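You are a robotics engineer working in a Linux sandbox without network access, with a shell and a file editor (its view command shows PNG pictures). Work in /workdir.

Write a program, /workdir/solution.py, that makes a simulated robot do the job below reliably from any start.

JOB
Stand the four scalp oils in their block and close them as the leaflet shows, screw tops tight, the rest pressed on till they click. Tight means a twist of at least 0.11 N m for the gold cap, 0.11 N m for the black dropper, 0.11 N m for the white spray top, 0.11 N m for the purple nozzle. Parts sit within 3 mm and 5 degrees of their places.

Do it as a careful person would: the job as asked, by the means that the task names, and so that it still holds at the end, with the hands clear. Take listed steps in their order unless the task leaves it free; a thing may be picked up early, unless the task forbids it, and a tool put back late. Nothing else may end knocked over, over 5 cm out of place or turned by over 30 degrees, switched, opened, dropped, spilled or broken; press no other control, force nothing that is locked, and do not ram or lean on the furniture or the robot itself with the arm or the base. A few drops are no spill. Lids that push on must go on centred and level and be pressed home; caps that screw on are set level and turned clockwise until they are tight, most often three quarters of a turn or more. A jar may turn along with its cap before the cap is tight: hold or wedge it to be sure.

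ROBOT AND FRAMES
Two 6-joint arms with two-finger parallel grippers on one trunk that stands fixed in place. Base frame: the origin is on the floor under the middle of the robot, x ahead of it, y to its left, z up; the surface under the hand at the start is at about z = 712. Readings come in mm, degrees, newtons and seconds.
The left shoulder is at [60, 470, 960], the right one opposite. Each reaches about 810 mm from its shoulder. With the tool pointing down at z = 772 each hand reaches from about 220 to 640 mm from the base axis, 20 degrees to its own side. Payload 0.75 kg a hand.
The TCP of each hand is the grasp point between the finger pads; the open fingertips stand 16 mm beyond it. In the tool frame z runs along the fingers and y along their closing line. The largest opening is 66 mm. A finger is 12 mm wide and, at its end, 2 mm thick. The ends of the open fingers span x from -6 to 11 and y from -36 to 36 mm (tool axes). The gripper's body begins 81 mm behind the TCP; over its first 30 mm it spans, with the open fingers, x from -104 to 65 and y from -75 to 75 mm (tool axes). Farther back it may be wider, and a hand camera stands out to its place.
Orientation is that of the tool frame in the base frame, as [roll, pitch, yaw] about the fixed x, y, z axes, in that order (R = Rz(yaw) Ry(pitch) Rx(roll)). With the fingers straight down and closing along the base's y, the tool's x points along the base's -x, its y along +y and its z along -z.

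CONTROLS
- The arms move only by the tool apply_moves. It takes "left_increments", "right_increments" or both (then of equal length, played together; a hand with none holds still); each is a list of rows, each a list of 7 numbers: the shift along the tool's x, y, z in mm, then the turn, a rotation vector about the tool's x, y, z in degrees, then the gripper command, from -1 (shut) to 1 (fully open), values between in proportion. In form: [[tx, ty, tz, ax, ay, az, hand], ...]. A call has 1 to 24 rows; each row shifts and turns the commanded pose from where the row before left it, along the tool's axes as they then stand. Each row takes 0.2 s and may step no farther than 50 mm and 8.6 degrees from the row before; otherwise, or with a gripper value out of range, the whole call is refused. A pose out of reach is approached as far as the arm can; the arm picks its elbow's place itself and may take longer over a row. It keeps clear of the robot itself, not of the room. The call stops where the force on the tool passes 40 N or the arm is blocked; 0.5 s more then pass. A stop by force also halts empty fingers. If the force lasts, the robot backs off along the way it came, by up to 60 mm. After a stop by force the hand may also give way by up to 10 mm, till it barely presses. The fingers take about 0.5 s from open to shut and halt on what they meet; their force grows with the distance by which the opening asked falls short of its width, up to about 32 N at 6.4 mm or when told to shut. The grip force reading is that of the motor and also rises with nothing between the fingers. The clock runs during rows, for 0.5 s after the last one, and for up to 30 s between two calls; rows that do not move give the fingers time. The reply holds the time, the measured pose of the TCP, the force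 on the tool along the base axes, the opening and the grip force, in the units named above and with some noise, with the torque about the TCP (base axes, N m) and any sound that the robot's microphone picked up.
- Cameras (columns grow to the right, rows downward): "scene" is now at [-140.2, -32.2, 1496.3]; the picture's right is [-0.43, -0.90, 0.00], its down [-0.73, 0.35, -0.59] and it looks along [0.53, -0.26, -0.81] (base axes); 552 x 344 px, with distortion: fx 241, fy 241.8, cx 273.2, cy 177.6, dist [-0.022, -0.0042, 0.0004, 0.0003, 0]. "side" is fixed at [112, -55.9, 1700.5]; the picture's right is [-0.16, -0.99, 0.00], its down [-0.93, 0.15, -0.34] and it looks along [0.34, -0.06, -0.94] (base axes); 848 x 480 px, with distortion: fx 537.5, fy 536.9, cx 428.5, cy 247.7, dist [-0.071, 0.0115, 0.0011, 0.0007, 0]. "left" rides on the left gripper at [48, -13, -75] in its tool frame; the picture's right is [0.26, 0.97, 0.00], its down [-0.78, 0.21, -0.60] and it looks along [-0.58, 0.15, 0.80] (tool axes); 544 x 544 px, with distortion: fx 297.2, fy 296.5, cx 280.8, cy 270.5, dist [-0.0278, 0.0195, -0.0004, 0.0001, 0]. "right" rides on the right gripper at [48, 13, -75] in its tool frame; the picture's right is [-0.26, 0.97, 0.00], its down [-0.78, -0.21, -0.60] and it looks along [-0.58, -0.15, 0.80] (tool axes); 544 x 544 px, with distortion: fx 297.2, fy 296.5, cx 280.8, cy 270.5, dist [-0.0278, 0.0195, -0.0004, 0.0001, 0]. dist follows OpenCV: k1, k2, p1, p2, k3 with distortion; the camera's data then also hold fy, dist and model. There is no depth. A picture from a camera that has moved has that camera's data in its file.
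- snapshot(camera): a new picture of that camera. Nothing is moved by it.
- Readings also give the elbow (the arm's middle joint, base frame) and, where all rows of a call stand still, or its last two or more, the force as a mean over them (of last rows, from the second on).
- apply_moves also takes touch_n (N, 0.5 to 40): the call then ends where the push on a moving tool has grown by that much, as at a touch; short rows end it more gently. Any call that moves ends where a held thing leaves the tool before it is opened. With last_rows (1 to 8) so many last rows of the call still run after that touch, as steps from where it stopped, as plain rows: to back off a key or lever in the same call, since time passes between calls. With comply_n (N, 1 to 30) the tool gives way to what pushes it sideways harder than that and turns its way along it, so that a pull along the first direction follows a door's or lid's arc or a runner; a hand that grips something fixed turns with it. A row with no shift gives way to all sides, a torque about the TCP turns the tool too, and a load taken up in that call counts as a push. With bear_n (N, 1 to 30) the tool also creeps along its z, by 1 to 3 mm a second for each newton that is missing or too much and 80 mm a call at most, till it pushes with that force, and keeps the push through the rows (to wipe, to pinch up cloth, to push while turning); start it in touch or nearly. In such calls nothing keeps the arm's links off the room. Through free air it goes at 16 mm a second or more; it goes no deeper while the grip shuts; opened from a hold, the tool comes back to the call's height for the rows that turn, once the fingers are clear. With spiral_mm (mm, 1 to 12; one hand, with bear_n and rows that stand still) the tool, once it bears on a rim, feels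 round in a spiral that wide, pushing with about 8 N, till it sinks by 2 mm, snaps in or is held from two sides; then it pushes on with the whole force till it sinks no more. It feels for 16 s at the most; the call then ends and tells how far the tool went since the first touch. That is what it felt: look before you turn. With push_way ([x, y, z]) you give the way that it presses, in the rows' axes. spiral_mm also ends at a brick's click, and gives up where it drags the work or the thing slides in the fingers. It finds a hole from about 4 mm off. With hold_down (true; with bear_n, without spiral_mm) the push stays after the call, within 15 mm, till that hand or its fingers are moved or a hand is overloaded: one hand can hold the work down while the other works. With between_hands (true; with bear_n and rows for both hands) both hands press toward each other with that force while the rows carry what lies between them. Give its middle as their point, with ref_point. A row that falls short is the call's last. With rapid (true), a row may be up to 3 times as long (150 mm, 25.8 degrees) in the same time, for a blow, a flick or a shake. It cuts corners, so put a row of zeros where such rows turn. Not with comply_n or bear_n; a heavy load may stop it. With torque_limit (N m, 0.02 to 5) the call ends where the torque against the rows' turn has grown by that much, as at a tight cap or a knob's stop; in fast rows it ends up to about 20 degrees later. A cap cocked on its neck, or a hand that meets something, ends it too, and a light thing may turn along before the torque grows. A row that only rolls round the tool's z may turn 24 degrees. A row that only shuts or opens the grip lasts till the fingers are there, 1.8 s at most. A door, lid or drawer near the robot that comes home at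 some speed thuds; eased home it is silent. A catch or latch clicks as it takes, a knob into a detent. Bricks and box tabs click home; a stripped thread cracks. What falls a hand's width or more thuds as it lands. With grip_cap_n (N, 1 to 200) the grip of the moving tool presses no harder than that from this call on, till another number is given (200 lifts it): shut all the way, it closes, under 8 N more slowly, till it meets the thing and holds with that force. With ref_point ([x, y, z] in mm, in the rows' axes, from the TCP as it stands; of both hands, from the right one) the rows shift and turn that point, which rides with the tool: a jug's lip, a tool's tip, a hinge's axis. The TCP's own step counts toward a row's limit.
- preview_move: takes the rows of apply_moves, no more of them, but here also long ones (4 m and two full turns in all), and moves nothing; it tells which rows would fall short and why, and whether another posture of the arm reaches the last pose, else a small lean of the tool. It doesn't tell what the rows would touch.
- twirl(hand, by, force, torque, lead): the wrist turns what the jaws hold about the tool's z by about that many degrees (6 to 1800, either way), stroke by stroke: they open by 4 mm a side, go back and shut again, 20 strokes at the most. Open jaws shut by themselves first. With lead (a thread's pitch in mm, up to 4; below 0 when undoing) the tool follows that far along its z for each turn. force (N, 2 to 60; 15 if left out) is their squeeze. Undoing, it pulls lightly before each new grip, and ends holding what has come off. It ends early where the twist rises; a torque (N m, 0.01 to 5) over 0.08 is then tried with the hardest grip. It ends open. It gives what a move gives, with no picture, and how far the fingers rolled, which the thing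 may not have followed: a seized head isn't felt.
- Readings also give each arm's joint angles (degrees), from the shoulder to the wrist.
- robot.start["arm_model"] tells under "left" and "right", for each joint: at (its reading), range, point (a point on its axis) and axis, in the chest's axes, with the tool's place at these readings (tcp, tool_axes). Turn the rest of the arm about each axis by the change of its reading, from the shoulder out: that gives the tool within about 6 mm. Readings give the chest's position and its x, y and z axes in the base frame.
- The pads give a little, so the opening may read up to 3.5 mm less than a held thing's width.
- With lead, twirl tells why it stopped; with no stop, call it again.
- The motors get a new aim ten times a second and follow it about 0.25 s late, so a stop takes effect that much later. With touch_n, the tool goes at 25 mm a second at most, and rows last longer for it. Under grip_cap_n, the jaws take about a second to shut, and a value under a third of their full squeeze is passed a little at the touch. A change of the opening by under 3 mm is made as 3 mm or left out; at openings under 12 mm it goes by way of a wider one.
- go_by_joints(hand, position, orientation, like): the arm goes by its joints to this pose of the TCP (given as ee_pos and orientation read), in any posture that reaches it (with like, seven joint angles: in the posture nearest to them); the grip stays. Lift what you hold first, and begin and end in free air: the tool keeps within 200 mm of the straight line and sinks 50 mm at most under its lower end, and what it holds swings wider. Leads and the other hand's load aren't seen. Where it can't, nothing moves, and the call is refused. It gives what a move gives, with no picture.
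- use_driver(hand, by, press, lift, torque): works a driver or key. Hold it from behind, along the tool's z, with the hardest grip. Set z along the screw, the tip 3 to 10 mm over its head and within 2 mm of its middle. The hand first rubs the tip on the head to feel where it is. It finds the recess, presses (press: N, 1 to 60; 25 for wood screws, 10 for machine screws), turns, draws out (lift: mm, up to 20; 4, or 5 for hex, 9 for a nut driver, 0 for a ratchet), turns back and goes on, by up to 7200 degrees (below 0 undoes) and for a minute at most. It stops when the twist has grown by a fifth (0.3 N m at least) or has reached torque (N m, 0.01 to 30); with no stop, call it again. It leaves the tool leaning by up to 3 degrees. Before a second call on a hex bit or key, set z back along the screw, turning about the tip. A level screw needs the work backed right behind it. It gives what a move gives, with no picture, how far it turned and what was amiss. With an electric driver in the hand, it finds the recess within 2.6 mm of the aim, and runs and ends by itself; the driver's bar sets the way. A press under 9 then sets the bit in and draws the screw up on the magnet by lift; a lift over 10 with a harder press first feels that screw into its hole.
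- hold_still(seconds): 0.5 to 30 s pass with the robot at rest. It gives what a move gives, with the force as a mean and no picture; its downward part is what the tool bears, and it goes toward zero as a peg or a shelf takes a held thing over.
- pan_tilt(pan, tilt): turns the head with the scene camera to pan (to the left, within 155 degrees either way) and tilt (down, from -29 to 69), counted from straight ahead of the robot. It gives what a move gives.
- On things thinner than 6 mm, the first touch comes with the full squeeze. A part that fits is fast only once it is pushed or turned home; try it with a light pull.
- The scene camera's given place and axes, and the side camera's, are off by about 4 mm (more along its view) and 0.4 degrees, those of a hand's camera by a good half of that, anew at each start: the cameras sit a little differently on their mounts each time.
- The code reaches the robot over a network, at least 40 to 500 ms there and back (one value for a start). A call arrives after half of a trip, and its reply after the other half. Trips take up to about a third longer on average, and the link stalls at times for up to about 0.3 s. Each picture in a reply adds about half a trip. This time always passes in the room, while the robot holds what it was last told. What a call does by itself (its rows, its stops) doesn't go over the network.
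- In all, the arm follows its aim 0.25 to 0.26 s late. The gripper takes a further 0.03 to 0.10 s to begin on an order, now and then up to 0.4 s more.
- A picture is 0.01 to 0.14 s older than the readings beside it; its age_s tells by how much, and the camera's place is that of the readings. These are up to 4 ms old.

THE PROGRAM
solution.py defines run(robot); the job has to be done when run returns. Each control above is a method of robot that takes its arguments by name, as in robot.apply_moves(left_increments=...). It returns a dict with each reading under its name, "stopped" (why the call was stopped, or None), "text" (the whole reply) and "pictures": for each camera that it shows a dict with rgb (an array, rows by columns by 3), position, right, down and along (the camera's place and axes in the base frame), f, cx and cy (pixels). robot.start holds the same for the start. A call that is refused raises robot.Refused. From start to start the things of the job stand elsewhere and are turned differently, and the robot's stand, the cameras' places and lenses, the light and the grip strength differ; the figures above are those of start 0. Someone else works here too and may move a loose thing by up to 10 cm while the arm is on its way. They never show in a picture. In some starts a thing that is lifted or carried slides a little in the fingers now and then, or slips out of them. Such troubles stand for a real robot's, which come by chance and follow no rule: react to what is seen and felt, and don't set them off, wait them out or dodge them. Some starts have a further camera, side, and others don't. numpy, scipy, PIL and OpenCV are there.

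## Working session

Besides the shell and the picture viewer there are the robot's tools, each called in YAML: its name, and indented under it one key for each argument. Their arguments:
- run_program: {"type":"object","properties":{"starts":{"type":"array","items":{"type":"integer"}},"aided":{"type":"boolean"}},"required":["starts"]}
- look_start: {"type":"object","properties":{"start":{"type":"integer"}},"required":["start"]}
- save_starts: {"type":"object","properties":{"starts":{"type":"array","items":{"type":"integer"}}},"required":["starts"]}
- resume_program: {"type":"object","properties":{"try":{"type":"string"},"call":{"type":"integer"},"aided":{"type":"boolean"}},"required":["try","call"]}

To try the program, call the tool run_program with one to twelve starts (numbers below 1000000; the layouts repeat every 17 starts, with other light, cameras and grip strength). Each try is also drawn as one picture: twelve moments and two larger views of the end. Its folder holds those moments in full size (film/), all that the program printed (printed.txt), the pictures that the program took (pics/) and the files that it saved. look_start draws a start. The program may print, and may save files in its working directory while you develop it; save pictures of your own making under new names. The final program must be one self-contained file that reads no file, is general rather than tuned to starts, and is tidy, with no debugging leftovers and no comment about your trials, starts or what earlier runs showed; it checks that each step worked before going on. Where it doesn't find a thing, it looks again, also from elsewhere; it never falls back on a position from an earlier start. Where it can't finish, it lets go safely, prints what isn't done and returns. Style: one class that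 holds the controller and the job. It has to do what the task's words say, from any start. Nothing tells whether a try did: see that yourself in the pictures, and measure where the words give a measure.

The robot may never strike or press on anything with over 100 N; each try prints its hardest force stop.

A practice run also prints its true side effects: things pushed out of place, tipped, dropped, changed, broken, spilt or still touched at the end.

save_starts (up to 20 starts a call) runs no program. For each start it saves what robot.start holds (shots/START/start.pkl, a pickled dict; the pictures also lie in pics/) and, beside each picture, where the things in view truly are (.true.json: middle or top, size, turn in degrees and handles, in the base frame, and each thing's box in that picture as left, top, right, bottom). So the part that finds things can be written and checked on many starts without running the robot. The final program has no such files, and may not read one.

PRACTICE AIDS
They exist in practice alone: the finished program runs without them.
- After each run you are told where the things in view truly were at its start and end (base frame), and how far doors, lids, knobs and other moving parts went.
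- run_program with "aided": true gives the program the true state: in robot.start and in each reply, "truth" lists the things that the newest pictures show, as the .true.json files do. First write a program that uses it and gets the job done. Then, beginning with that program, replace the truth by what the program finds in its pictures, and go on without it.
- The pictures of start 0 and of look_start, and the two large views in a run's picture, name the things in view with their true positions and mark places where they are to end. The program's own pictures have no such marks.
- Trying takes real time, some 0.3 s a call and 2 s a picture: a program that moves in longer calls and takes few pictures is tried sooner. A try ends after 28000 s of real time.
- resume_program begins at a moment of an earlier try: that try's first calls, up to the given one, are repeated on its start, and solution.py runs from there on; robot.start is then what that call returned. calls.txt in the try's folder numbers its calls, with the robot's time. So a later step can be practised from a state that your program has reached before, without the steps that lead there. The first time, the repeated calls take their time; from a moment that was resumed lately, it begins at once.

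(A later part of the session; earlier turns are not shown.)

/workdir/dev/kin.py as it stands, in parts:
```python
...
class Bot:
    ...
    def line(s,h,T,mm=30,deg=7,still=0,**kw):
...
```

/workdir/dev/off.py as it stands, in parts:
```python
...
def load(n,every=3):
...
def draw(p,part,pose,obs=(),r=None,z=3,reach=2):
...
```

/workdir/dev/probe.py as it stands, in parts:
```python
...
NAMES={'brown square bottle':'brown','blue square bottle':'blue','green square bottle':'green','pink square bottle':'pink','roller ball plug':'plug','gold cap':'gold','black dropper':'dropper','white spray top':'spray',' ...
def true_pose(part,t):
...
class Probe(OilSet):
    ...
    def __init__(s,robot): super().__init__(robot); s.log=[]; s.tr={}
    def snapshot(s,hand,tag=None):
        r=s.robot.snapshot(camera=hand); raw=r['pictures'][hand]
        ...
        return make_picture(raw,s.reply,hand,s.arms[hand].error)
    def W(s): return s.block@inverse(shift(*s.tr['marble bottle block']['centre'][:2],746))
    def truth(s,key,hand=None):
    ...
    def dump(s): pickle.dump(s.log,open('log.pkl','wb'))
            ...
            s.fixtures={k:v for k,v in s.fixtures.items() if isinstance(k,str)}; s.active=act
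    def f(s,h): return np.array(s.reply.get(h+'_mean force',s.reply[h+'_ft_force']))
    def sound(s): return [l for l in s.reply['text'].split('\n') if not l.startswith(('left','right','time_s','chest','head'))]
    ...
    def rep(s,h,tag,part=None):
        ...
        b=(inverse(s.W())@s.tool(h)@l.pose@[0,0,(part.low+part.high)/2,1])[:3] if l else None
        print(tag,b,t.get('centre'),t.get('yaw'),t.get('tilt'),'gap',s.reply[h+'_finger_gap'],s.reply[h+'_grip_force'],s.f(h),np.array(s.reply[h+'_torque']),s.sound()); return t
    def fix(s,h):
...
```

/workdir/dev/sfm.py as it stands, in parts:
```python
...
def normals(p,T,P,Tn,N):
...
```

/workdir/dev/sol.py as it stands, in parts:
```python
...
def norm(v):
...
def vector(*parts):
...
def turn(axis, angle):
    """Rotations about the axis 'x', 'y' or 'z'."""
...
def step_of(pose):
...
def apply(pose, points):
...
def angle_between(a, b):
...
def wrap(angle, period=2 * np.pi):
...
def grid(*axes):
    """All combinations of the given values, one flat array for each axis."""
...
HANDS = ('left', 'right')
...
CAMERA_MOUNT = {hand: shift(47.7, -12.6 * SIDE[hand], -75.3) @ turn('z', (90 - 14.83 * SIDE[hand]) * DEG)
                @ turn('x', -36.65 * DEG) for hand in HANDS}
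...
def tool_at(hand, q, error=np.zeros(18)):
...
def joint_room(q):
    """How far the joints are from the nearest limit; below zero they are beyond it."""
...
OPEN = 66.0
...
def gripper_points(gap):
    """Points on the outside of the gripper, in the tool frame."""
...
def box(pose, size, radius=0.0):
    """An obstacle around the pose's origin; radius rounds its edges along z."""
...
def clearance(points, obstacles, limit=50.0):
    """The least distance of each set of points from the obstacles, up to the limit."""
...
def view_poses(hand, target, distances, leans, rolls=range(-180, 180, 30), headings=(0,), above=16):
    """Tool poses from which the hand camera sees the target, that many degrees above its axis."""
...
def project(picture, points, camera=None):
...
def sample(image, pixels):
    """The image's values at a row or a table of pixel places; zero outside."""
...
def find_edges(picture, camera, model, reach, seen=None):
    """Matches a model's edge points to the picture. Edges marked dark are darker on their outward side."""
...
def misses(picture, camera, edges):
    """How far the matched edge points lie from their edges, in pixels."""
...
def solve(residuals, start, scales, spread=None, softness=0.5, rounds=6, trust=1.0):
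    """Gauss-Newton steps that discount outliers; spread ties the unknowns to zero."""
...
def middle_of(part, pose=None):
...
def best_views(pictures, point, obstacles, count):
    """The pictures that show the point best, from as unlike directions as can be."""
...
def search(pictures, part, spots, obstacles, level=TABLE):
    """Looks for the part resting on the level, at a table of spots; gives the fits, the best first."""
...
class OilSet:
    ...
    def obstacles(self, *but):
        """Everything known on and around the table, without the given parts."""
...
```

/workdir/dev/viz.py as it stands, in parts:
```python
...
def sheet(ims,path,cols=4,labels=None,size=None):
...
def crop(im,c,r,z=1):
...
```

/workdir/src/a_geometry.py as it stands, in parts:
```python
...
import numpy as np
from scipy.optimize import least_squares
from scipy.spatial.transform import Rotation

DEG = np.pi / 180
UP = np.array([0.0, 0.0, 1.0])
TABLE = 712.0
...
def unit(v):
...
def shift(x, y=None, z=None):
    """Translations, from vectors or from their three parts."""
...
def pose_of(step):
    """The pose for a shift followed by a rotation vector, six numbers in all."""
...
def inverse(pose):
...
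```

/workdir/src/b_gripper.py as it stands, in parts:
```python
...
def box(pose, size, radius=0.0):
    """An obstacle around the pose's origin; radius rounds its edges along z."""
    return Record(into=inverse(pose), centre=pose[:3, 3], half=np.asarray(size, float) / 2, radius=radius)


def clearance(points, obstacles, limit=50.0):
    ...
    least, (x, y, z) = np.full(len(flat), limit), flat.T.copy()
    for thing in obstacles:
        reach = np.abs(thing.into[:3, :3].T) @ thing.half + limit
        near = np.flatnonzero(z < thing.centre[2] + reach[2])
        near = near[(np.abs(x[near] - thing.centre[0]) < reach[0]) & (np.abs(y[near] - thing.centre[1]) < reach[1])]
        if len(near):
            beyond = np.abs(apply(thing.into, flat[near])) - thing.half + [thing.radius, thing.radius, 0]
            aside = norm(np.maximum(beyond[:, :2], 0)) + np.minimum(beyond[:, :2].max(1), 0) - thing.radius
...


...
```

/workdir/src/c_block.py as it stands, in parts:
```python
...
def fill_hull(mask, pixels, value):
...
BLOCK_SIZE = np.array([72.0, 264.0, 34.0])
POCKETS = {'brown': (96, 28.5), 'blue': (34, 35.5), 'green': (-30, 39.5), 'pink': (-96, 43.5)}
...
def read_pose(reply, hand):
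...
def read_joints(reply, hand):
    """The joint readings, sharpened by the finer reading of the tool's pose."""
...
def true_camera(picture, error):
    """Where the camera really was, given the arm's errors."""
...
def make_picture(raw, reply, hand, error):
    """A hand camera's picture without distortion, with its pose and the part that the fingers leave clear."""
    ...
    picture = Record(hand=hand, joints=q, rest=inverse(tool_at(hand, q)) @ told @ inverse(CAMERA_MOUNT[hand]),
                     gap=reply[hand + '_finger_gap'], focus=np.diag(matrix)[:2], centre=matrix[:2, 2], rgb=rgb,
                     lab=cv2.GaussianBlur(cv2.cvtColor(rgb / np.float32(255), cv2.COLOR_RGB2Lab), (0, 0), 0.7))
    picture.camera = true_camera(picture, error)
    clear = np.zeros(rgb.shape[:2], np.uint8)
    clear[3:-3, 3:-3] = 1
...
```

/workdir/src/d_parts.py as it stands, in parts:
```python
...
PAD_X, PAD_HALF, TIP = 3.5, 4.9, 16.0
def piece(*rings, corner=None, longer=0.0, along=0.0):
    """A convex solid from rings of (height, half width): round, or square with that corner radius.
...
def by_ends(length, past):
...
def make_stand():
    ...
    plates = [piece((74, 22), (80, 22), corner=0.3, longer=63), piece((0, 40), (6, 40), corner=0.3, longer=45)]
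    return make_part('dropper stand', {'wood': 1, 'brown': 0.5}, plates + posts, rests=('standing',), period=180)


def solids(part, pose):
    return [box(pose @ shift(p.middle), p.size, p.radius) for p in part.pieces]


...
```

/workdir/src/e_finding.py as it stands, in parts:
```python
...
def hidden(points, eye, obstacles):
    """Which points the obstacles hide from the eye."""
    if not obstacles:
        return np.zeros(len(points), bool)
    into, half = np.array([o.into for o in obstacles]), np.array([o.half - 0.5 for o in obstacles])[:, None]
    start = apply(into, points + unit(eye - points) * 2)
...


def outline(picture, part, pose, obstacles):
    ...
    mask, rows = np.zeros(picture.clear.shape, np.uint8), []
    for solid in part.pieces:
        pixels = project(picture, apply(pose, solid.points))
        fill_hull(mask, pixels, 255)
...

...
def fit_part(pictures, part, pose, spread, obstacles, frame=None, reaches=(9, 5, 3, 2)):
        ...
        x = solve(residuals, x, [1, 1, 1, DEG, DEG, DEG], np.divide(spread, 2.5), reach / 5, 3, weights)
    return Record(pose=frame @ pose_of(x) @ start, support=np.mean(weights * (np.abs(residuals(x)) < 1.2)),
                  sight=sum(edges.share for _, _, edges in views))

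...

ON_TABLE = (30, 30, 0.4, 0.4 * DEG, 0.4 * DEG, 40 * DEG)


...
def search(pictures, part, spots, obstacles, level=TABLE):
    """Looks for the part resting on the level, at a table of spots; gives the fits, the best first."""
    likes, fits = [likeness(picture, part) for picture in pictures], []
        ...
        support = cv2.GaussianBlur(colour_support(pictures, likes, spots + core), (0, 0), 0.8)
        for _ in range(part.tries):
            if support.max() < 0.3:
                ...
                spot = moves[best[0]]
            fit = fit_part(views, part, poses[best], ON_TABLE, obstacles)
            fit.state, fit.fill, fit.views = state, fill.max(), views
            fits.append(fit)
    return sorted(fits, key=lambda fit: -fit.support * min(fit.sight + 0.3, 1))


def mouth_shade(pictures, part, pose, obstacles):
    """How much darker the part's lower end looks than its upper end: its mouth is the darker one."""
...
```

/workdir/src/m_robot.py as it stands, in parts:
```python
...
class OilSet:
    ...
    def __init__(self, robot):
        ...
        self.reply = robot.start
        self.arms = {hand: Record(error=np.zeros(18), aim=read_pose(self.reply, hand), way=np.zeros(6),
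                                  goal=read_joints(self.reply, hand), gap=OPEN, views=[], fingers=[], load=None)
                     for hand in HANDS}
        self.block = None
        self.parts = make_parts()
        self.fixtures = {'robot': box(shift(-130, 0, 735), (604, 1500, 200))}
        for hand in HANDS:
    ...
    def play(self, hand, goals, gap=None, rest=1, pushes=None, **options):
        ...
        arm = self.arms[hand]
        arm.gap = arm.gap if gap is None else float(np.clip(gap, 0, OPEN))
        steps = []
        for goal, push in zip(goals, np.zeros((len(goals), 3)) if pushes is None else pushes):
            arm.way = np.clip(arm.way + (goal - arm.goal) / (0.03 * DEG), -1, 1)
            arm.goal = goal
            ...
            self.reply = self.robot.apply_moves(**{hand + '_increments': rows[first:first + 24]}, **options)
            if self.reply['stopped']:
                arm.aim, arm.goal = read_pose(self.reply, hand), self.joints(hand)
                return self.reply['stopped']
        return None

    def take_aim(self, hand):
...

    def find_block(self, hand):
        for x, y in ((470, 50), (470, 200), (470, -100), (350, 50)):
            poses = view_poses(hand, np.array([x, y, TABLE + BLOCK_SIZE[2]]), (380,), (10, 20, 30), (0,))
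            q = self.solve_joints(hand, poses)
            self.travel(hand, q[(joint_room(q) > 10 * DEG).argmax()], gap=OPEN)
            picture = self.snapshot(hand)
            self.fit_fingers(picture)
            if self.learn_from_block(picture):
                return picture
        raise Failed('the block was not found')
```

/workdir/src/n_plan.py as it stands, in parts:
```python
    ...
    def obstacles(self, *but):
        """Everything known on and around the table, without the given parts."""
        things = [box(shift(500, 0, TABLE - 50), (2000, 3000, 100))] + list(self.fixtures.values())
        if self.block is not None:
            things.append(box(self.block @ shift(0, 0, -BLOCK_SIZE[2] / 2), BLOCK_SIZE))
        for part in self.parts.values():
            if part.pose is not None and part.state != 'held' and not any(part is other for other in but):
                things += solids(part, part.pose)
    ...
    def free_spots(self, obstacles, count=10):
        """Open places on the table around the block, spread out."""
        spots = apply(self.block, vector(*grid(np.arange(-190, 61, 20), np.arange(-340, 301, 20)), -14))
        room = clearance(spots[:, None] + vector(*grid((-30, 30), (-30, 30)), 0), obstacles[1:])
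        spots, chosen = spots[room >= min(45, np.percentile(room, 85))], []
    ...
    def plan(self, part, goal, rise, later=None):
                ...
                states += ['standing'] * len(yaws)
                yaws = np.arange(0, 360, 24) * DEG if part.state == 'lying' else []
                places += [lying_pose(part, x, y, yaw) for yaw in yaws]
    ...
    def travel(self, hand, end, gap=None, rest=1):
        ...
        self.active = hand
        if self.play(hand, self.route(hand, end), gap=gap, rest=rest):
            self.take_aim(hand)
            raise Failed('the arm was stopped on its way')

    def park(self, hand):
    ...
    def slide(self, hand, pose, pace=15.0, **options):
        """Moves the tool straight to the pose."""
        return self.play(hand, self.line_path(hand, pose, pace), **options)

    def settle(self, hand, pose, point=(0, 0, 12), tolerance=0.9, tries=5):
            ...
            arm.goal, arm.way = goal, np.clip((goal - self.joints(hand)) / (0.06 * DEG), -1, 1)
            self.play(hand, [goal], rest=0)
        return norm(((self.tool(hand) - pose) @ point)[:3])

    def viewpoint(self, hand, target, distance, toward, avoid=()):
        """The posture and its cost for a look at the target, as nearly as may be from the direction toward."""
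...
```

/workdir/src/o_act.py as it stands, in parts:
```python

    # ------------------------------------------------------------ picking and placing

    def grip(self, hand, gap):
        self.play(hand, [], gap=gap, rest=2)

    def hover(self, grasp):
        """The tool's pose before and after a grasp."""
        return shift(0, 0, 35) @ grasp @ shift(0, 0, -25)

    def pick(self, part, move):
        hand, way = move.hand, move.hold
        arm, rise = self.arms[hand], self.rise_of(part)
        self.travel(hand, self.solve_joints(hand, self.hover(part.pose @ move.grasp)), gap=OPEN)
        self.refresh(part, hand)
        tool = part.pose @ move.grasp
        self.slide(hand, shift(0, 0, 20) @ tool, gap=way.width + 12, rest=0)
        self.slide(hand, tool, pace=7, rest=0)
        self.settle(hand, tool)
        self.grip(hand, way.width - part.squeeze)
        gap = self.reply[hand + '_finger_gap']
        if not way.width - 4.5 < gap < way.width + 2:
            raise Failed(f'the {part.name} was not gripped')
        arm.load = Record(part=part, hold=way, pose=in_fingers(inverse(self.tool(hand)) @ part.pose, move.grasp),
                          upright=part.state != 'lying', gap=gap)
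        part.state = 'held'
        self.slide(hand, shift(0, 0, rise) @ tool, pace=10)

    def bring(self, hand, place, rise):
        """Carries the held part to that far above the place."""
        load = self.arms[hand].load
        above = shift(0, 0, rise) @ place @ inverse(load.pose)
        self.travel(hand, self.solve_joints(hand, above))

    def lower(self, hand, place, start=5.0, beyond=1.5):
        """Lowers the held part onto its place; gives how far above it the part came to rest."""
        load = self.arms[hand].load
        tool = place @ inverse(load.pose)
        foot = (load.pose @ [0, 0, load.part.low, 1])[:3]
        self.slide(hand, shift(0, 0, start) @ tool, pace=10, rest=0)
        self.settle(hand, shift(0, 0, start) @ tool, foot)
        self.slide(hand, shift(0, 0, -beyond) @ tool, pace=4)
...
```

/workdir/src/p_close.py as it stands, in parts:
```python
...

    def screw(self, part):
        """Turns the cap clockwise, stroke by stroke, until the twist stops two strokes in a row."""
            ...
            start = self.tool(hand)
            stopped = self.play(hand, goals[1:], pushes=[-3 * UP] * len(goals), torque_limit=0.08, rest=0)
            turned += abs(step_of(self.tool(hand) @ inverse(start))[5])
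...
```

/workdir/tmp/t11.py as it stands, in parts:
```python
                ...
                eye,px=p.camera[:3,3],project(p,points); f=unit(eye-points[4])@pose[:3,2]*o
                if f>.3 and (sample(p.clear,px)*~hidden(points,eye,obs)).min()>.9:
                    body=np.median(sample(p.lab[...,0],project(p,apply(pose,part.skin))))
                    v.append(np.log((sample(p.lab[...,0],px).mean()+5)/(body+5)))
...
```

```bash
cd /workdir; cat > tmp/t12.py <<'E'
import sys; sys.path.insert(0,'dev')
from off import *
ims=[];lab=[]
for n,k in ((18,'tip'),(25,'tip'),(32,'tip'),(19,'tip'),(19,'nozzle'),(20,'cover'),(22,'gold')):
    s,P=load(n); obs=s.obstacles()[-1:]
    part=s.parts[k]; T,_=true_pose(part,s.tr[[a for a,b in NAMES.items() if b==k][0]]); T=s.Wd@T
    if n in(20,22):
        spots=apply(s.block,vector(*np.meshgrid(np.arange(-260,260,4),np.arange(-520,420,4)),0))*[1,1,0]
        for f in search(P,part,spots,obs)[:3]:
            for v in f.views[:2]: ims.append(draw(v,part,f.pose,obs,r=45)); lab.append('%d %s s%.2f f%.2f v%.1f'%(n,f.state[:3],f.support,f.fill,f.sight))
        continue
    for v in best_views(P,middle_of(part,T),obs,6):
        c=project(v,middle_of(part,T)[None])[0]; ims.append(viz.crop(v.rgb,c,25 if k=='tip' else 50,8)); lab.append('%d %s d%d'%(n,k,norm(v.camera[:3,3]-T[:3,3])))
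viz.sheet(ims,'tmp/a.png',6,lab,size=200)
E
python3 tmp/t12.py
```

```text
(no output)
```

View /workdir/tmp/a.png

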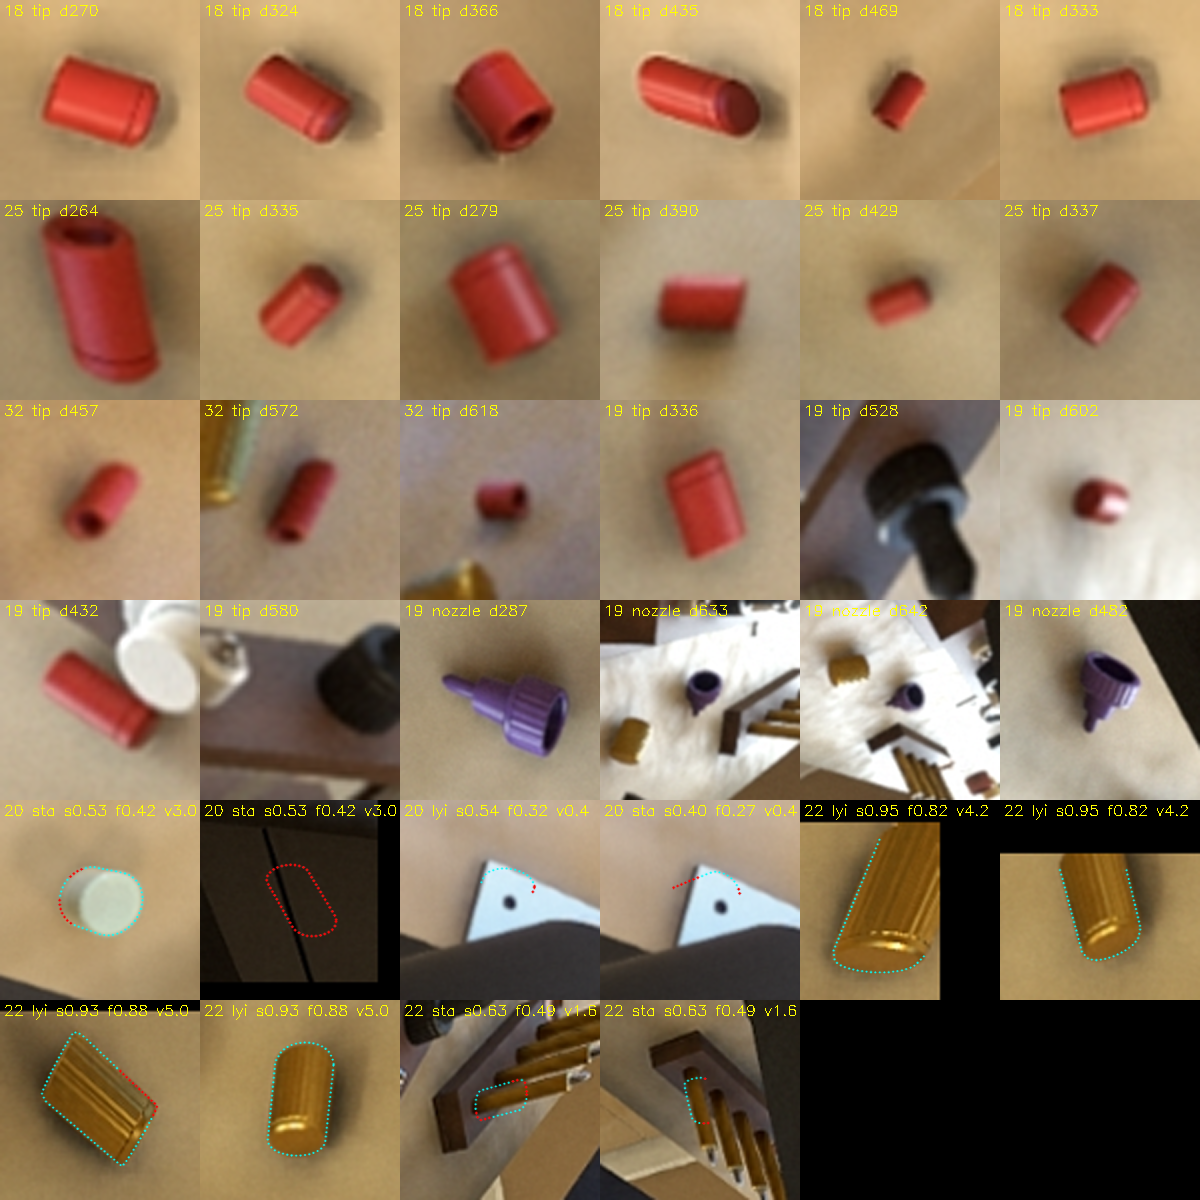

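```bash
cd /workdir; python3 - <<'E'
s=open('tmp/t11.py').read()
s=s.replace("body=np.median(sample(p.lab[...,0],project(p,apply(pose,part.skin))))","a=np.arange(12)*30*DEG; body=np.median(sample(p.lab[...,0],project(p,apply(pose,vector(np.cos(a),np.sin(a),0)*(part.holds[0].width/2-1.4)+z*UP))))")
s=s.replace("if f>.3 and","if f>.4 and norm(eye-points[4])<450 and").replace("*.13+","*.1+")
open('tmp/t11.py','w').write(s)
E
python3 tmp/t11.py; python3 - <<'E'
import sys; sys.path.insert(0,'/workdir/dev')
from off import *
L=pickle.load(open(glob.glob('/workdir/runs/01[12]_start22/log.pkl')[0],'rb'))
for l in L[18:]: print(l['hand'],l['tag'],np.array(l['raw']['position']).round(),np.array(l['raw']['along']).round(2),l['reply']['time_s'])
print({k:v for k,v in L[-1]['reply'].items() if not k.startswith(('left','right'))})
E
```

```text
17 goldM 2 [-1.7 -1.4 -1.1] | goldT 0  | tipM 0  | tipT 4 [-0.3 -0.3 -0.2]
18 goldM 4 [-1.7 -1.5 -0.6] | goldT 0  | tipM 1 [-0.4 -0.4 -0.4] | tipT 3 [-0.4 -0.3 -0.2]
19 goldM 0  | goldT 3 [-0.1 -0.1 -0. ] | tipM 0  | tipT 0 
20 goldM 3 [-1.5 -1.4 -1.2] | goldT 0  | tipM 1 [-0.6 -0.6 -0.6] | tipT 0 
21 goldM 5 [-1.3 -1.   0.2] | goldT 1 [-0. -0. -0.] | tipM 0  | tipT 2 [-0.3 -0.3 -0.3]
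22 goldM 0  | goldT 13 [-0.1 -0.   0. ] | tipM 2 [-0.7 -0.3  0. ] | tipT 0 
23 goldM 4 [-1.6 -1.2 -1. ] | goldT 0  | tipM 5 [-0.9 -0.8 -0.6] | tipT 0 
24 goldM 13 [-1.5 -1.2 -0.5] | goldT 0  | tipM 1 [-1. -1. -1.] | tipT 0 
25 goldM 0  | goldT 0  | tipM 0  | tipT 1 [-0.4 -0.4 -0.4]
26 goldM 0  | goldT 5 [-0.1 -0.  -0. ] | tipM 0  | tipT 0 
27 goldM 1 [-1.6 -1.6 -1.6] | goldT 9 [-0.1 -0.1  0. ] | tipM 1 [-1.1 -1.1 -1.1] | tipT 0 
28 goldM 0  | goldT 2 [0. 0. 0.] | tipM 1 [-1.1 -1.1 -1.1] | tipT 3 [-0.2 -0.2 -0.2]
29 goldM 3 [-1.5 -1.3 -1.1] | goldT 0  | tipM 5 [-0.7 -0.6 -0.2] | tipT 0 
30 goldM 0  | goldT 6 [-0.2 -0.1  0. ] | tipM 2 [-0.6 -0.6 -0.6] | tipT 3 [-0.2 -0.2 -0.1]
31 goldM 0  | goldT 5 [-0. -0.  0.] | tipM 3 [-1.1 -1.1 -0.9] | tipT 2 [-0.2 -0.2 -0.2]
32 goldM 0  | goldT 2 [-0.1 -0.1 -0. ] | tipM 0  | tipT 0 
33 goldM 2 [-1.6 -1.4 -1.3] | goldT 0  | tipM 1 [-0.9 -0.9 -0.9] | tipT 0 
right survey [ 317.  -16. 1014.] [ 0.28  0.16 -0.95] 125.0
right survey [ 310.  -45. 1014.] [ 0.27  0.16 -0.95] 127.4
right survey [ 346.  -24. 1015.] [ 0.28  0.16 -0.95] 129.9
right survey [436. -32. 992.] [-0.34  0.02 -0.94] 133.2
right survey [419. -56. 992.] [-0.34  0.02 -0.94] 135.4
right survey [461. -50. 990.] [-0.34  0.02 -0.94] 137.8
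right survey [ 283. -216.  991.] [ 0.52  0.26 -0.81] 142.0
right survey [ 272. -242.  991.] [ 0.52  0.26 -0.81] 144.2
right survey [ 311. -227.  990.] [ 0.53  0.26 -0.81] 146.6
right survey [ 438. -232.  995.] [-0.24  0.18 -0.95] 149.9
right survey [ 417. -254.  995.] [-0.25  0.18 -0.95] 152.3
right survey [ 458. -255.  995.] [-0.25  0.18 -0.95] 154.8
left survey [ 314.  383. 1003.] [ 0.66 -0.13 -0.74] 163.0
left survey [ 289.  398. 1005.] [ 0.66 -0.13 -0.74] 165.4
left survey [ 302.  358. 1005.] [ 0.66 -0.13 -0.74] 167.8
left survey [448. 382. 992.] [-0.37 -0.05 -0.93] 173.2
left survey [420. 394. 991.] [-0.36 -0.05 -0.93] 175.4
left survey [436. 353. 992.] [-0.36 -0.06 -0.93] 177.9
left survey [289. 193. 989.] [ 0.74 -0.16 -0.66] 183.4
left survey [272. 217. 989.] [ 0.74 -0.16 -0.65] 185.8
left survey [266. 174. 988.] [ 0.74 -0.16 -0.65] 188.2
left survey [445. 179. 993.] [-0.34 -0.09 -0.94] 193.5
left survey [424. 201. 992.] [-0.34 -0.09 -0.94] 195.7
left survey [421. 159. 992.] [-0.33 -0.09 -0.94] 198.2
{'stopped': None, 'time_s': 198.2, 'chest position': [0.1, 0.0, 960.0], 'chest axes': [[1.0, 0.0, 0.0], [0.0, 1.0, 0.0], [0.0, 0.0, 1.0]], 'head pan, tilt': [-5.5, 51.4]}
```

```bash
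cd /workdir; cat > tmp/t13.py <<'E'
import sys; sys.path.insert(0,'dev')
from off import *
def surface_points(pictures):
    first=pictures[0]
    greys=[p.lab[...,0]-cv2.GaussianBlur(p.lab[...,0],(0,0),4) for p in pictures]
    corners=np.float32([(0,0),(500,0),(0,500),(500,500)]); nearness=np.linspace(1/1000,1/110,90)
    def place(pixels,near):
        flat=(pixels-first.centre)/first.focus
        return apply(first.camera,vector(flat[:,0],flat[:,1],1)/near)
    costs=[]
    for near in nearness:
        cost=0
        for picture,grey in zip(pictures[1:],greys[1:]):
            warp=cv2.getPerspectiveTransform(corners,np.float32(project(picture,place(corners,near))))
            moved=cv2.warpPerspective(grey+1e3*(1-picture.clear),warp,grey.shape[::-1],flags=cv2.INTER_LINEAR|cv2.WARP_INVERSE_MAP,borderValue=1e3)
            cost=cost+np.minimum(np.abs(moved-greys[0]),99)
        costs.append(cv2.blur(cost,(9,9))[::4,::4])
    costs=np.array(costs); best=costs.argmin(0); least=costs.min(0)
    rival=np.where(np.abs(np.arange(len(costs))[:,None,None]-best)>3,costs,np.inf).min(0)
    sure=(rival>2*least+.5)&(cv2.erode(first.clear,np.ones((9,9)))[::4,::4]>0)&(costs[np.maximum(best-8,0),*np.indices(best.shape)]<40)
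    row,column=np.nonzero(sure)
    k=np.clip(best[sure],1,len(costs)-2); a,b,c=(costs[k+d,row,column] for d in(-1,0,1))
    k=k+np.clip(.5*(a-c)/(np.maximum(a,c)-b+1e-6),-.5,.5)
    return place(vector(column,row)*4,np.interp(k,np.arange(len(costs)),nearness)[:,None])
ims=[]
for n in map(int,sys.argv[1:]):
    s,P=load(n,1); S=P[-24:]; t=time.time(); X=np.concatenate([surface_points(S[i:i+3]) for i in range(0,24,3)]); print(n,len(X),time.time()-t)
    X=X[X[:,2]>TABLE+20]; X=X[np.argsort(X[:,2])]
    im=np.full((500,750,3),40,np.uint8); f=lambda p:(int((750-p[1])/2),int((1000-p[0])/2))
    for p in X: cv2.circle(im,f(p),1,cv2.applyColorMap(np.uint8([[min((p[2]-TABLE)*1.5,255)]]),cv2.COLORMAP_JET)[0,0,::-1].tolist(),-1)
    for t in s.tr.values(): cv2.circle(im,f(t['centre']),4,(255,255,255),1)
    ims.append(im)
viz.sheet(ims,'tmp/a.png',2,sys.argv[1:])
E
python3 tmp/t13.py 17 19 22 26
```

```text
17 11134 5.508283615112305
19 11094 5.093827486038208
22 11308 5.495918273925781
26 11265 4.7907490730285645
```

View /workdir/tmp/a.png

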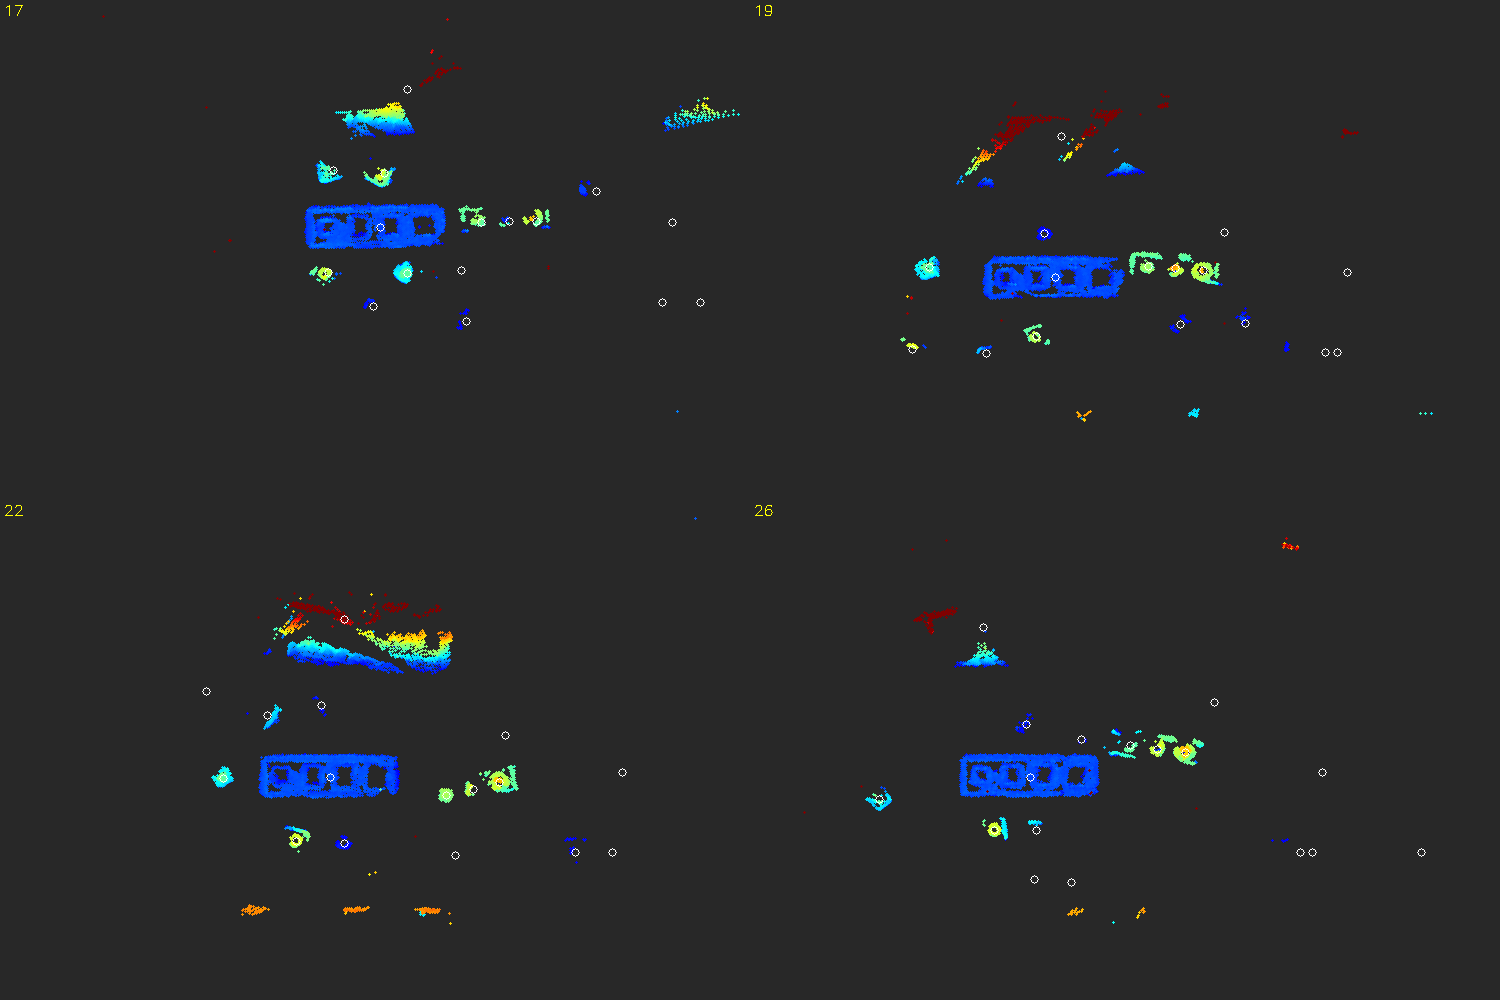

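```bash
cd /workdir; cp -r src tmp/src_before_job; python3 - <<'E'
def sub(p,*pairs):
    s=open(p).read()
    for a,b in zip(pairs[::2],pairs[1::2]):
        assert s.count(a)==1,(p,a,s.count(a)); s=s.replace(a,b)
    open(p,'w').write(s)
sub('src/a_geometry.py',"from scipy.optimize import least_squares\n","from scipy import ndimage\n")
sub('src/b_gripper.py',
"""    return Record(into=inverse(pose), centre=pose[:3, 3], half=np.asarray(size, float) / 2, radius=radius)
""","""    return Record(into=inverse(pose), centre=pose[:3, 3], half=np.asarray(size, float) / 2, radius=radius, field=None)


def cloud(points, cell=8.0):
    \"\"\"An obstacle made of measured points, as a table of distances; stray points are left out.\"\"\"
    corner, shape = np.array([100.0, -900.0, TABLE]), (120, 200, 45)
    counts, _ = np.histogramdd((points - corner) / cell, shape, [(0, n) for n in shape])
    filled = (counts > 0) & (ndimage.uniform_filter(counts, 3) * 27 > 7.5)
    filled[-1, 0, 0] = True
    return Record(corner=corner, cell=cell, field=np.float32(ndimage.distance_transform_edt(~filled) * cell - cell))
""",
"""    for thing in obstacles:
        reach =""","""    for thing in obstacles:
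        if thing.field is not None:
            cells = np.clip(((flat - thing.corner) / thing.cell).astype(int), 0, np.subtract(thing.field.shape, 1))
            least = np.minimum(least, thing.field[tuple(cells.T)])
            continue
        reach =""")
sub('src/e_finding.py',
"""    if not obstacles:
        return np.zeros(len(points), bool)
""","""    obstacles = [thing for thing in obstacles if thing.field is None]
    if not obstacles:
        return np.zeros(len(points), bool)
""")
s=open('src/e_finding.py').read()
s=s[:s.index('def mouth_shade')]+'''def upright_evidence(pictures, part, pose, obstacles):
    """Above zero where a plain cap's mouth, a dark hole in a lighter rim, is at the end that the pose says."""
    angles, radius, total = np.arange(12) * 30 * DEG, part.pieces[0].radius, 0.0
    circle = vector(np.cos(angles), np.sin(angles), 0)
    for (z, out), picture in itertools.product(((part.low, -1), (part.high, 1)), pictures):
        points = apply(pose, np.r_[circle * radius * 0.2, circle * (radius - 1.5)] + z * UP)
        eye, pixels = picture.camera[:3, 3], project(picture, points)
        facing = max(unit(eye - points[0]) @ pose[:3, 2] * out - 0.3, 0) * (200 / norm(eye - points[0])) ** 2
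        light = sample(picture.lab[..., 0], pixels) + 5
        contrast = np.clip(np.log(light[:12].mean() / np.percentile(light[12:], 25)), -0.7, 0)
        total += out * (contrast + 0.3) * facing * (sample(picture.clear, pixels) * ~hidden(points, eye, obstacles)).mean()
    return total


def fit_pocket(pictures, block, pocket, obstacles):
    """The block's pose as the pictures show it, most exact at the given pocket."""
    frame, x = block @ shift(0, pocket, 0), np.zeros(6)
    start = inverse(frame) @ block
    for reach in (8, 4, 2):
        pose, views = frame @ pose_of(x) @ start, []
        for picture in pictures:
            edges = find_edges(picture, inverse(pose) @ picture.camera, BLOCK_EDGES, reach)
            seen = ~hidden(apply(pose, edges.points + 2 * UP), picture.camera[:3, 3], obstacles)
            views.append((picture, Record(points=edges.points[seen], pixels=edges.pixels[seen], normals=edges.normals[seen])))
        if sum(len(edges.points) for _, edges in views) < 25:
            return block
        x = solve(lambda x: np.concatenate([misses(p, inverse(frame @ pose_of(x) @ start) @ p.camera, e) for p, e in views]),
                  x, [1, 1, 1, DEG, DEG, DEG], [1, 1, 0.5, 0.1 * DEG, 0.1 * DEG, 0.3 * DEG], reach / 4, 3)
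    return frame @ pose_of(x) @ start


def surface_points(pictures):
    """Points on whatever has a pattern or an edge, by stereo from pictures taken a few centimetres apart."""
    first, nearness = pictures[0], np.linspace(1 / 1000, 1 / 110, 90)
    greys = [p.lab[..., 0] - cv2.GaussianBlur(p.lab[..., 0], (0, 0), 4) + 1e3 * (1 - p.clear) * (p is not first)
             for p in pictures]
    corners = np.float32([(0, 0), (500, 0), (0, 500), (500, 500)])

    def place(pixels, near):
        return apply(first.camera, vector(*((pixels - first.centre) / first.focus).T, 1) / near)

    def mismatch(picture, grey, near):
        warp = cv2.getPerspectiveTransform(corners, np.float32(project(picture, place(corners, near))))
        moved = cv2.warpPerspective(grey, warp, grey.shape[::-1], flags=cv2.INTER_LINEAR | cv2.WARP_INVERSE_MAP,
                                    borderValue=1e3)
        return cv2.blur(np.minimum(np.abs(moved - greys[0]), 99), (9, 9))[::4, ::4]

    costs = np.array([sum(mismatch(p, grey, near) for p, grey in zip(pictures[1:], greys[1:])) for near in nearness])
    best = np.clip(costs.argmin(0), 1, len(costs) - 2)
    before, least, after, farther = (np.take_along_axis(costs, np.maximum(best + d, 0)[None], 0)[0] for d in (-1, 0, 1, -8))
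    rival = np.where(np.abs(np.arange(len(costs))[:, None, None] - best) > 3, costs, np.inf).min(0)
    sure = (rival > 2 * least + 0.5) & (farther < 40) & (cv2.erode(first.clear, np.ones((9, 9)))[::4, ::4] > 0)
    best = best + np.clip(0.5 * (before - after) / (np.maximum(before, after) - least + 1e-6), -0.5, 0.5)
    return place(np.argwhere(sure)[:, ::-1] * 4, np.interp(best[sure], np.arange(len(costs)), nearness)[:, None])
'''
open('src/e_finding.py','w').write(s)
E
sed -n '/def make_part(/,/def make_stand/p' src/d_parts.py | head -5; grep -n "heard\|snap" runs/0{14,15,16,17,18,19,20,21}*/printed.txt | head -5; grep -n "stopp\|stroke" runs/020*/printed.txt | tail -4
```

```text
def make_part(name, colours, pieces, holds=(), lying=None, rests=('standing', 'lying'), period=1, squeeze=8.0, core=0):
    """A part with its origin on its axis; lying gives the origin's height and the axis' tilt on the table."""
    points = np.concatenate([p.points for p in pieces])
    skin = np.concatenate([p.middle + (p.points[3::6] - p.middle) * np.maximum(1 - 3 / p.size, 0) for p in pieces
                           if p.size[1] > 6.5])
runs/016_start5/printed.txt:4:press 28 [444.75 186.61 801.02] [445.0, 187.0, 803.0] -44.0 0 gap 15.1 16.4 [ 3.22 -2.51 17.96] [-0.06  0.13  0.03] ['heard: snap']
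runs/020_start5/printed.txt:26:press 14 [446.43  59.94 831.38] [446.0, 60.0, 832.0] 106.0 0 gap 23.1 13.1 [-0.73  0.96  8.21] [-0.17 -0.12  0.01] ['heard: snap']
10:  stroke 329 [446.0, 60.0, 789.0] -104.0 0 26.8 
11:  stroke 494 [446.0, 60.0, 788.0] 92.0 0 26.5 
12:  stroke 528 [446.0, 60.0, 788.0] 58.0 0 26.8 stopped in row 6 (left hand): the torque grew by t
13:  stroke 532 [447.0, 60.0, 787.0] 54.0 0 27.0 stopped in row 3 (left hand): the torque grew by t
```

```bash
cd /workdir; python3 - <<'E'
def sub(p,*pairs):
    s=open(p).read()
    for a,b in zip(pairs[::2],pairs[1::2]):
        assert s.count(a)==1,(p,a,s.count(a)); s=s.replace(a,b)
    open(p,'w').write(s)
def cut(p,a,b,new):
    s=open(p).read(); i=s.index(a); j=s.index(b,i) if b else len(s); open(p,'w').write(s[:i]+new+s[j:])

cut('src/d_parts.py','def make_part(','def solids','''def seat(on, rest, home, gates, forces=(), aside=0.0):
    """Where a part belongs: its height over what takes it when set on and when home.

    Gates are the heights above its rest at which it may catch on an edge; forces are those to try for a click."""
    return Record(on=on, rest=rest, home=home, gates=gates, forces=forces, aside=aside, rise=gates[0] + 18)


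def make_part(name, colours, pieces, holds=(), lying=None, place=None, **traits):
    """A part with its origin on its axis; lying gives the origin's height and the axis' tilt on the table."""
    points = np.concatenate([p.points for p in pieces])
    shown = [p for p in pieces if p.size[1] > 6.5]
    skin = np.concatenate([p.middle + (p.points[3::6] - p.middle) * np.maximum(1 - 3 / p.size, 0) for p in shown])
    usual = dict(rests=('standing', 'lying'), period=1, squeeze=8.0, racks=False, plain=False, contrast=0.85)
    return Record(name=name, colours=colours, pieces=pieces, shown=shown, holds=holds, lying=lying, seat=place,
                  points=points[::6], skin=skin, core=shown[0].middle[None], low=points[:, 2].min(),
                  high=points[:, 2].max(), stride=max(np.ptp(points, axis=0).max() / 12, 3), pose=None, state=None,
                  done=False, **{**usual, **traits})


def make_bottle(colour, width, height, neck):
    shoulder, half = height - 14, width / 2
    body = piece((0, half - 1), (1, half), (shoulder - 3, half), (shoulder, half - 3), corner=3)
    holds = [hold(width, shoulder - 24, (9,), square=True),
             hold(neck, shoulder + 2.5, (6,), square=True, headings=range(0, 90, 15), cost=2.5)]
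    return make_part(colour + ' bottle', {colour: 1}, [piece((shoulder, neck / 2), (height, neck / 2)), body], holds,
                     (half, 90), seat(None, -26, -26, (26,), aside=POCKETS[colour][0]), period=90, contrast=0.55)


def make_parts():
    """The parts in the leaflet's order."""
    return {
        'brown': make_bottle('brown', 27, 80, 18),
        'blue': make_bottle('blue', 34, 80, 18),
        'green': make_bottle('green', 38, 96, 20),
        'pink': make_bottle('pink', 42, 100, 22),
        'plug': make_part('roller ball plug', {'white': 1, 'cover': 1},
                          [piece((0, 8), (9, 8), (10.5, 6.5)), piece((-8, 6), (0, 6)),
                           piece((10.5, 4.3), (12.7, 3.3), (14, 1.3))],
                          [hold(16, 2, (5,))], (8, 90),
                          seat('brown', 80, 78.3, (8,), (20, 27, 32, 37, 42)), racks=True, contrast=0.7),
        'gold': make_part('gold cap', {'gold': 1, 'brown': 0.5}, [piece((0, 12.6), (30, 12.6), (32, 11.5))],
                          [hold(25, 9, (9, 5)), hold(25, 20, (5,), cost=2.0), by_ends(32, 3)], (12.4, 90),
                          seat('brown', 71, 67, (18, 9)), plain=True),
        'dropper': make_part('black dropper', {'black': 1},
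                             [piece((0, 13), (15, 13), (16, 12)), piece((-54, 2), (0, 3)),
                              piece((16, 6.3), (35, 6.8), (43, 3))],
                             [hold(26, 2.5, (7, 4.5)), hold(13.4, 22, (6,), cost=2.5)], (13, 79),
                             seat('blue', 71, 67, (63, 9)), rests=('lying',), racks=True, contrast=0.6),
        'spray': make_part('white spray top', {'white': 1, 'cover': 1},
                           [piece((0, 14), (15, 14), (16, 13)), piece((-68, 1.5), (0, 1.5)), piece((16, 9), (20, 9)),
                            piece((20, 6.8), (35, 6.8), (36, 6))],
                           [hold(27.5, 2.5, (7, 4.5)), hold(13.6, 22, (6,), cost=2.5)], (14, 80),
                           seat('green', 87.5, 83.5, (76.5, 8.5)), rests=('lying',), racks=True, contrast=0.7),
        'cover': make_part('clear spray cover', {'cover': 1}, [piece((0, 12), (23.5, 11.7), (25, 10.5))],
                           [hold(24, 6, (8, 5)), hold(24, 14, (5,), cost=2.0), by_ends(25, 3)], (12, 90),
                           seat('spray', 17.3, 16, (18.7,), (10, 14, 18, 23)), squeeze=4.0, contrast=0.7),
        'nozzle': make_part('purple nozzle', {'nozzle': 1},
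                            [piece((0, 15), (15, 15), (16, 14)), piece((16, 9), (32, 7.3)),
                             piece((32, 3.5), (45, 3.5), (48, 1.5))],
                            [hold(30, 2.5, (7, 4.5))], (19.4, 110), seat('pink', 91, 87, (9,))),
        'tip': make_part('red tip cap', {'tip': 1}, [piece((0, 6.8), (20, 6.8), (21, 5.8))],
                         [hold(13.6, 6, (4.5, 3)), by_ends(21, 1)], (6.8, 90),
                         seat('nozzle', 33.3, 32, (14.7,), (8, 12, 16, 21, 27)), plain=True),
    }


STAND_HOLES = shift([-55, 0, 55], 0, 80)


def make_stand():
    posts = [piece((6, 22), (74, 22), corner=0.3, longer=-18, along=x) for x in (-81, 81)]
    plates = [piece((74, 22), (80, 22), corner=0.3, longer=63), piece((0, 40), (6, 40), corner=0.3, longer=45)]
    return make_part('dropper stand', {'wood': 1, 'brown': 0.5}, plates + posts, rests=('standing',), period=180,
                     contrast=0.7)


''')
sub('src/c_block.py',"""    picture.camera = true_camera(picture, error)
""","""    picture.camera, picture.tool = true_camera(picture, error), tool_at(hand, q, error) @ picture.rest
""")
sub('src/e_finding.py',"    for solid in part.pieces:\n        pixels = project(picture, apply(pose, solid.points))","    for solid in part.shown:\n        pixels = project(picture, apply(pose, solid.points))",
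"range(part.tries)","range(3)",
"""    return Record(pose=frame @ pose_of(x) @ start, support=np.mean(weights * (np.abs(residuals(x)) < 1.2)),
                  sight=""","""    return Record(pose=frame @ pose_of(x) @ start, support=np.mean(weights * (np.abs(residuals(x)) < 1.2)) / part.contrast,
                  sight=""",
"""ON_TABLE = (30, 30, 0.4, 0.4 * DEG, 0.4 * DEG, 40 * DEG)
""","""# How far a part may be from where it is thought to be.
SPREAD = {'standing': (30, 30, 0.4, 0.4 * DEG, 0.4 * DEG, 40 * DEG),
          'lying': (30, 30, 0.4, 0.4 * DEG, 0.4 * DEG, 40 * DEG),
          'racked': (3, 3, 0.4, 0.6 * DEG, 0.6 * DEG, 1 * DEG),
          'set': (1, 1, 0.4, 0.4 * DEG, 0.4 * DEG, 3 * DEG),
          'held': (1, 0.3, 1, 1 * DEG, 6 * DEG, 1 * DEG)}
""",
"""            fit = fit_part(views, part, poses[best], ON_TABLE, obstacles)
            fit.state, fit.fill, fit.views = state, fill.max(), views
            fits.append(fit)
    return sorted(fits, key=lambda fit: -fit.support * min(fit.sight + 0.3, 1))
""","""            fits.append(fit_part(views, part, poses[best], SPREAD[state], obstacles))
            fits[-1].state = state
    return fits
""","; gives the fits, the best first.","; gives all fits.")

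sub('src/m_robot.py',
"""        self.arms = {hand: Record(error=np.zeros(18), aim=read_pose(self.reply, hand), way=np.zeros(6),
                                  goal=read_joints(self.reply, hand), gap=OPEN, views=[], fingers=[], load=None)
                     for hand in HANDS}
        self.block = None
        self.parts = make_parts()
""","""        self.arms = {hand: Record(error=np.zeros(18), aim=None, way=np.zeros(6), goal=read_joints(self.reply, hand),
                                  gap=OPEN, views=[], fingers=[], table=None, load=None)
                     for hand in HANDS}
        self.block = None
        self.parts = make_parts()
        self.stand = make_stand()
        self.clutter = np.zeros((0, 3))
        self.bare = None
        self.clicked = False
""",
"""        arm.gap = arm.gap if gap is None else float(np.clip(gap, 0, OPEN))
""","""        arm.gap = arm.gap if gap is None else float(np.clip(gap, 0, OPEN))
        if arm.aim is None and len(goals):
            self.take_aim(hand)
""",
"""            if self.reply['stopped']:
                arm.aim, arm.goal = read_pose(self.reply, hand), self.joints(hand)
                return self.reply['stopped']
        return None
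""","""            self.clicked |= any(word in line for line in self.reply['text'].splitlines() if line.startswith('heard')
                                for word in ('snap', 'click'))
            if self.reply['stopped']:
                arm.aim, arm.goal = None, self.joints(hand)
            if arm.load is not None and self.reply[hand + '_finger_gap'] < arm.load.gap - 2.5:
                self.lose(hand)
            if self.reply['stopped']:
                return self.reply['stopped']
        return None

    def move(self, hand, goals, **options):
        stopped = self.play(hand, goals, **options)
        if stopped:
            raise Failed(f'the {hand} arm was {stopped}')

    def lose(self, hand):
        arm = self.arms[hand]
        part, part.pose, part.state, arm.load = arm.load.part, None, None, None
        raise Failed(f'the {part.name} left the fingers')
""")
cut('src/m_robot.py','    def find_block','    # ----------------------------------------------------------XX' if False else None,'''    def find_block(self, hand):
        for x, y in ((470, 50), (470, 200), (470, -100), (350, 50)):
            poses = view_poses(hand, np.array([x, y, TABLE + BLOCK_SIZE[2]]), (380,), (10, 20, 30), (0,))
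            q = self.solve_joints(hand, poses)
            self.travel(hand, q[(joint_room(q) > 10 * DEG).argmax()], gap=OPEN)
            picture = self.snapshot(hand)
            self.fit_fingers(picture)
            if self.learn_from_block(picture):
                return picture
        raise Failed('the block was not found')

    def learn_arm(self, hand):
        """Finds the arm's errors from views of the block, and the table's colour in its camera."""
        arm = self.arms[hand]
        for q in self.block_views(hand, self.find_block(hand), 8):
            self.travel(hand, q, rest=2)
            self.learn_from_block(self.snapshot(hand))
        if len(arm.views) < 5:
            raise Failed('the block was seen too seldom')
        spots = apply(self.block, vector(*grid(np.arange(-220, 150, 10), np.arange(-370, 371, 10)), -BLOCK_SIZE[2]))
        arm.table = np.median(np.concatenate([sample(p.rgb, project(p, spots))[sample(p.clear, project(p, spots)) > 0.99]
                                              for p, _ in arm.views]), 0)
''')
sub('src/n_plan.py',
"        for part in self.parts.values():\n            if part.pose","        for part in (self.stand, *self.parts.values()):\n            if part.pose",
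"""        spots = apply(self.block, vector(*grid(np.arange(-190, 61, 20), np.arange(-340, 301, 20)), -14))
""","""        spots = self.bare + 20 * UP
""",
"if part.state == 'lying' else []","if part.pose[2, 2] < 0.5 else []",
"""        if self.play(hand, self.route(hand, end), gap=gap, rest=rest):
            self.take_aim(hand)
            raise Failed('the arm was stopped on its way')
""","""        self.move(hand, self.route(hand, end), gap=gap, rest=rest)
""",
"        return self.play(hand, self.line_path(hand, pose, pace), **options)","        self.move(hand, self.line_path(hand, pose, pace), **options)",
"            self.play(hand, [goal], rest=0)\n        return norm(((self.tool(hand) - pose) @ point)[:3])","            self.move(hand, [goal], rest=0)")
cut('src/n_plan.py','    def viewpoint',None,'''    # ------------------------------------------------------------ finding things

    def look(self, hand):
        """A picture with its colours sorted."""
        picture = self.snapshot(hand)
        picture.shares = colour_shares(picture, self.arms[hand].table)
        return picture

    def look_at(self, target, distance, toward, *but):
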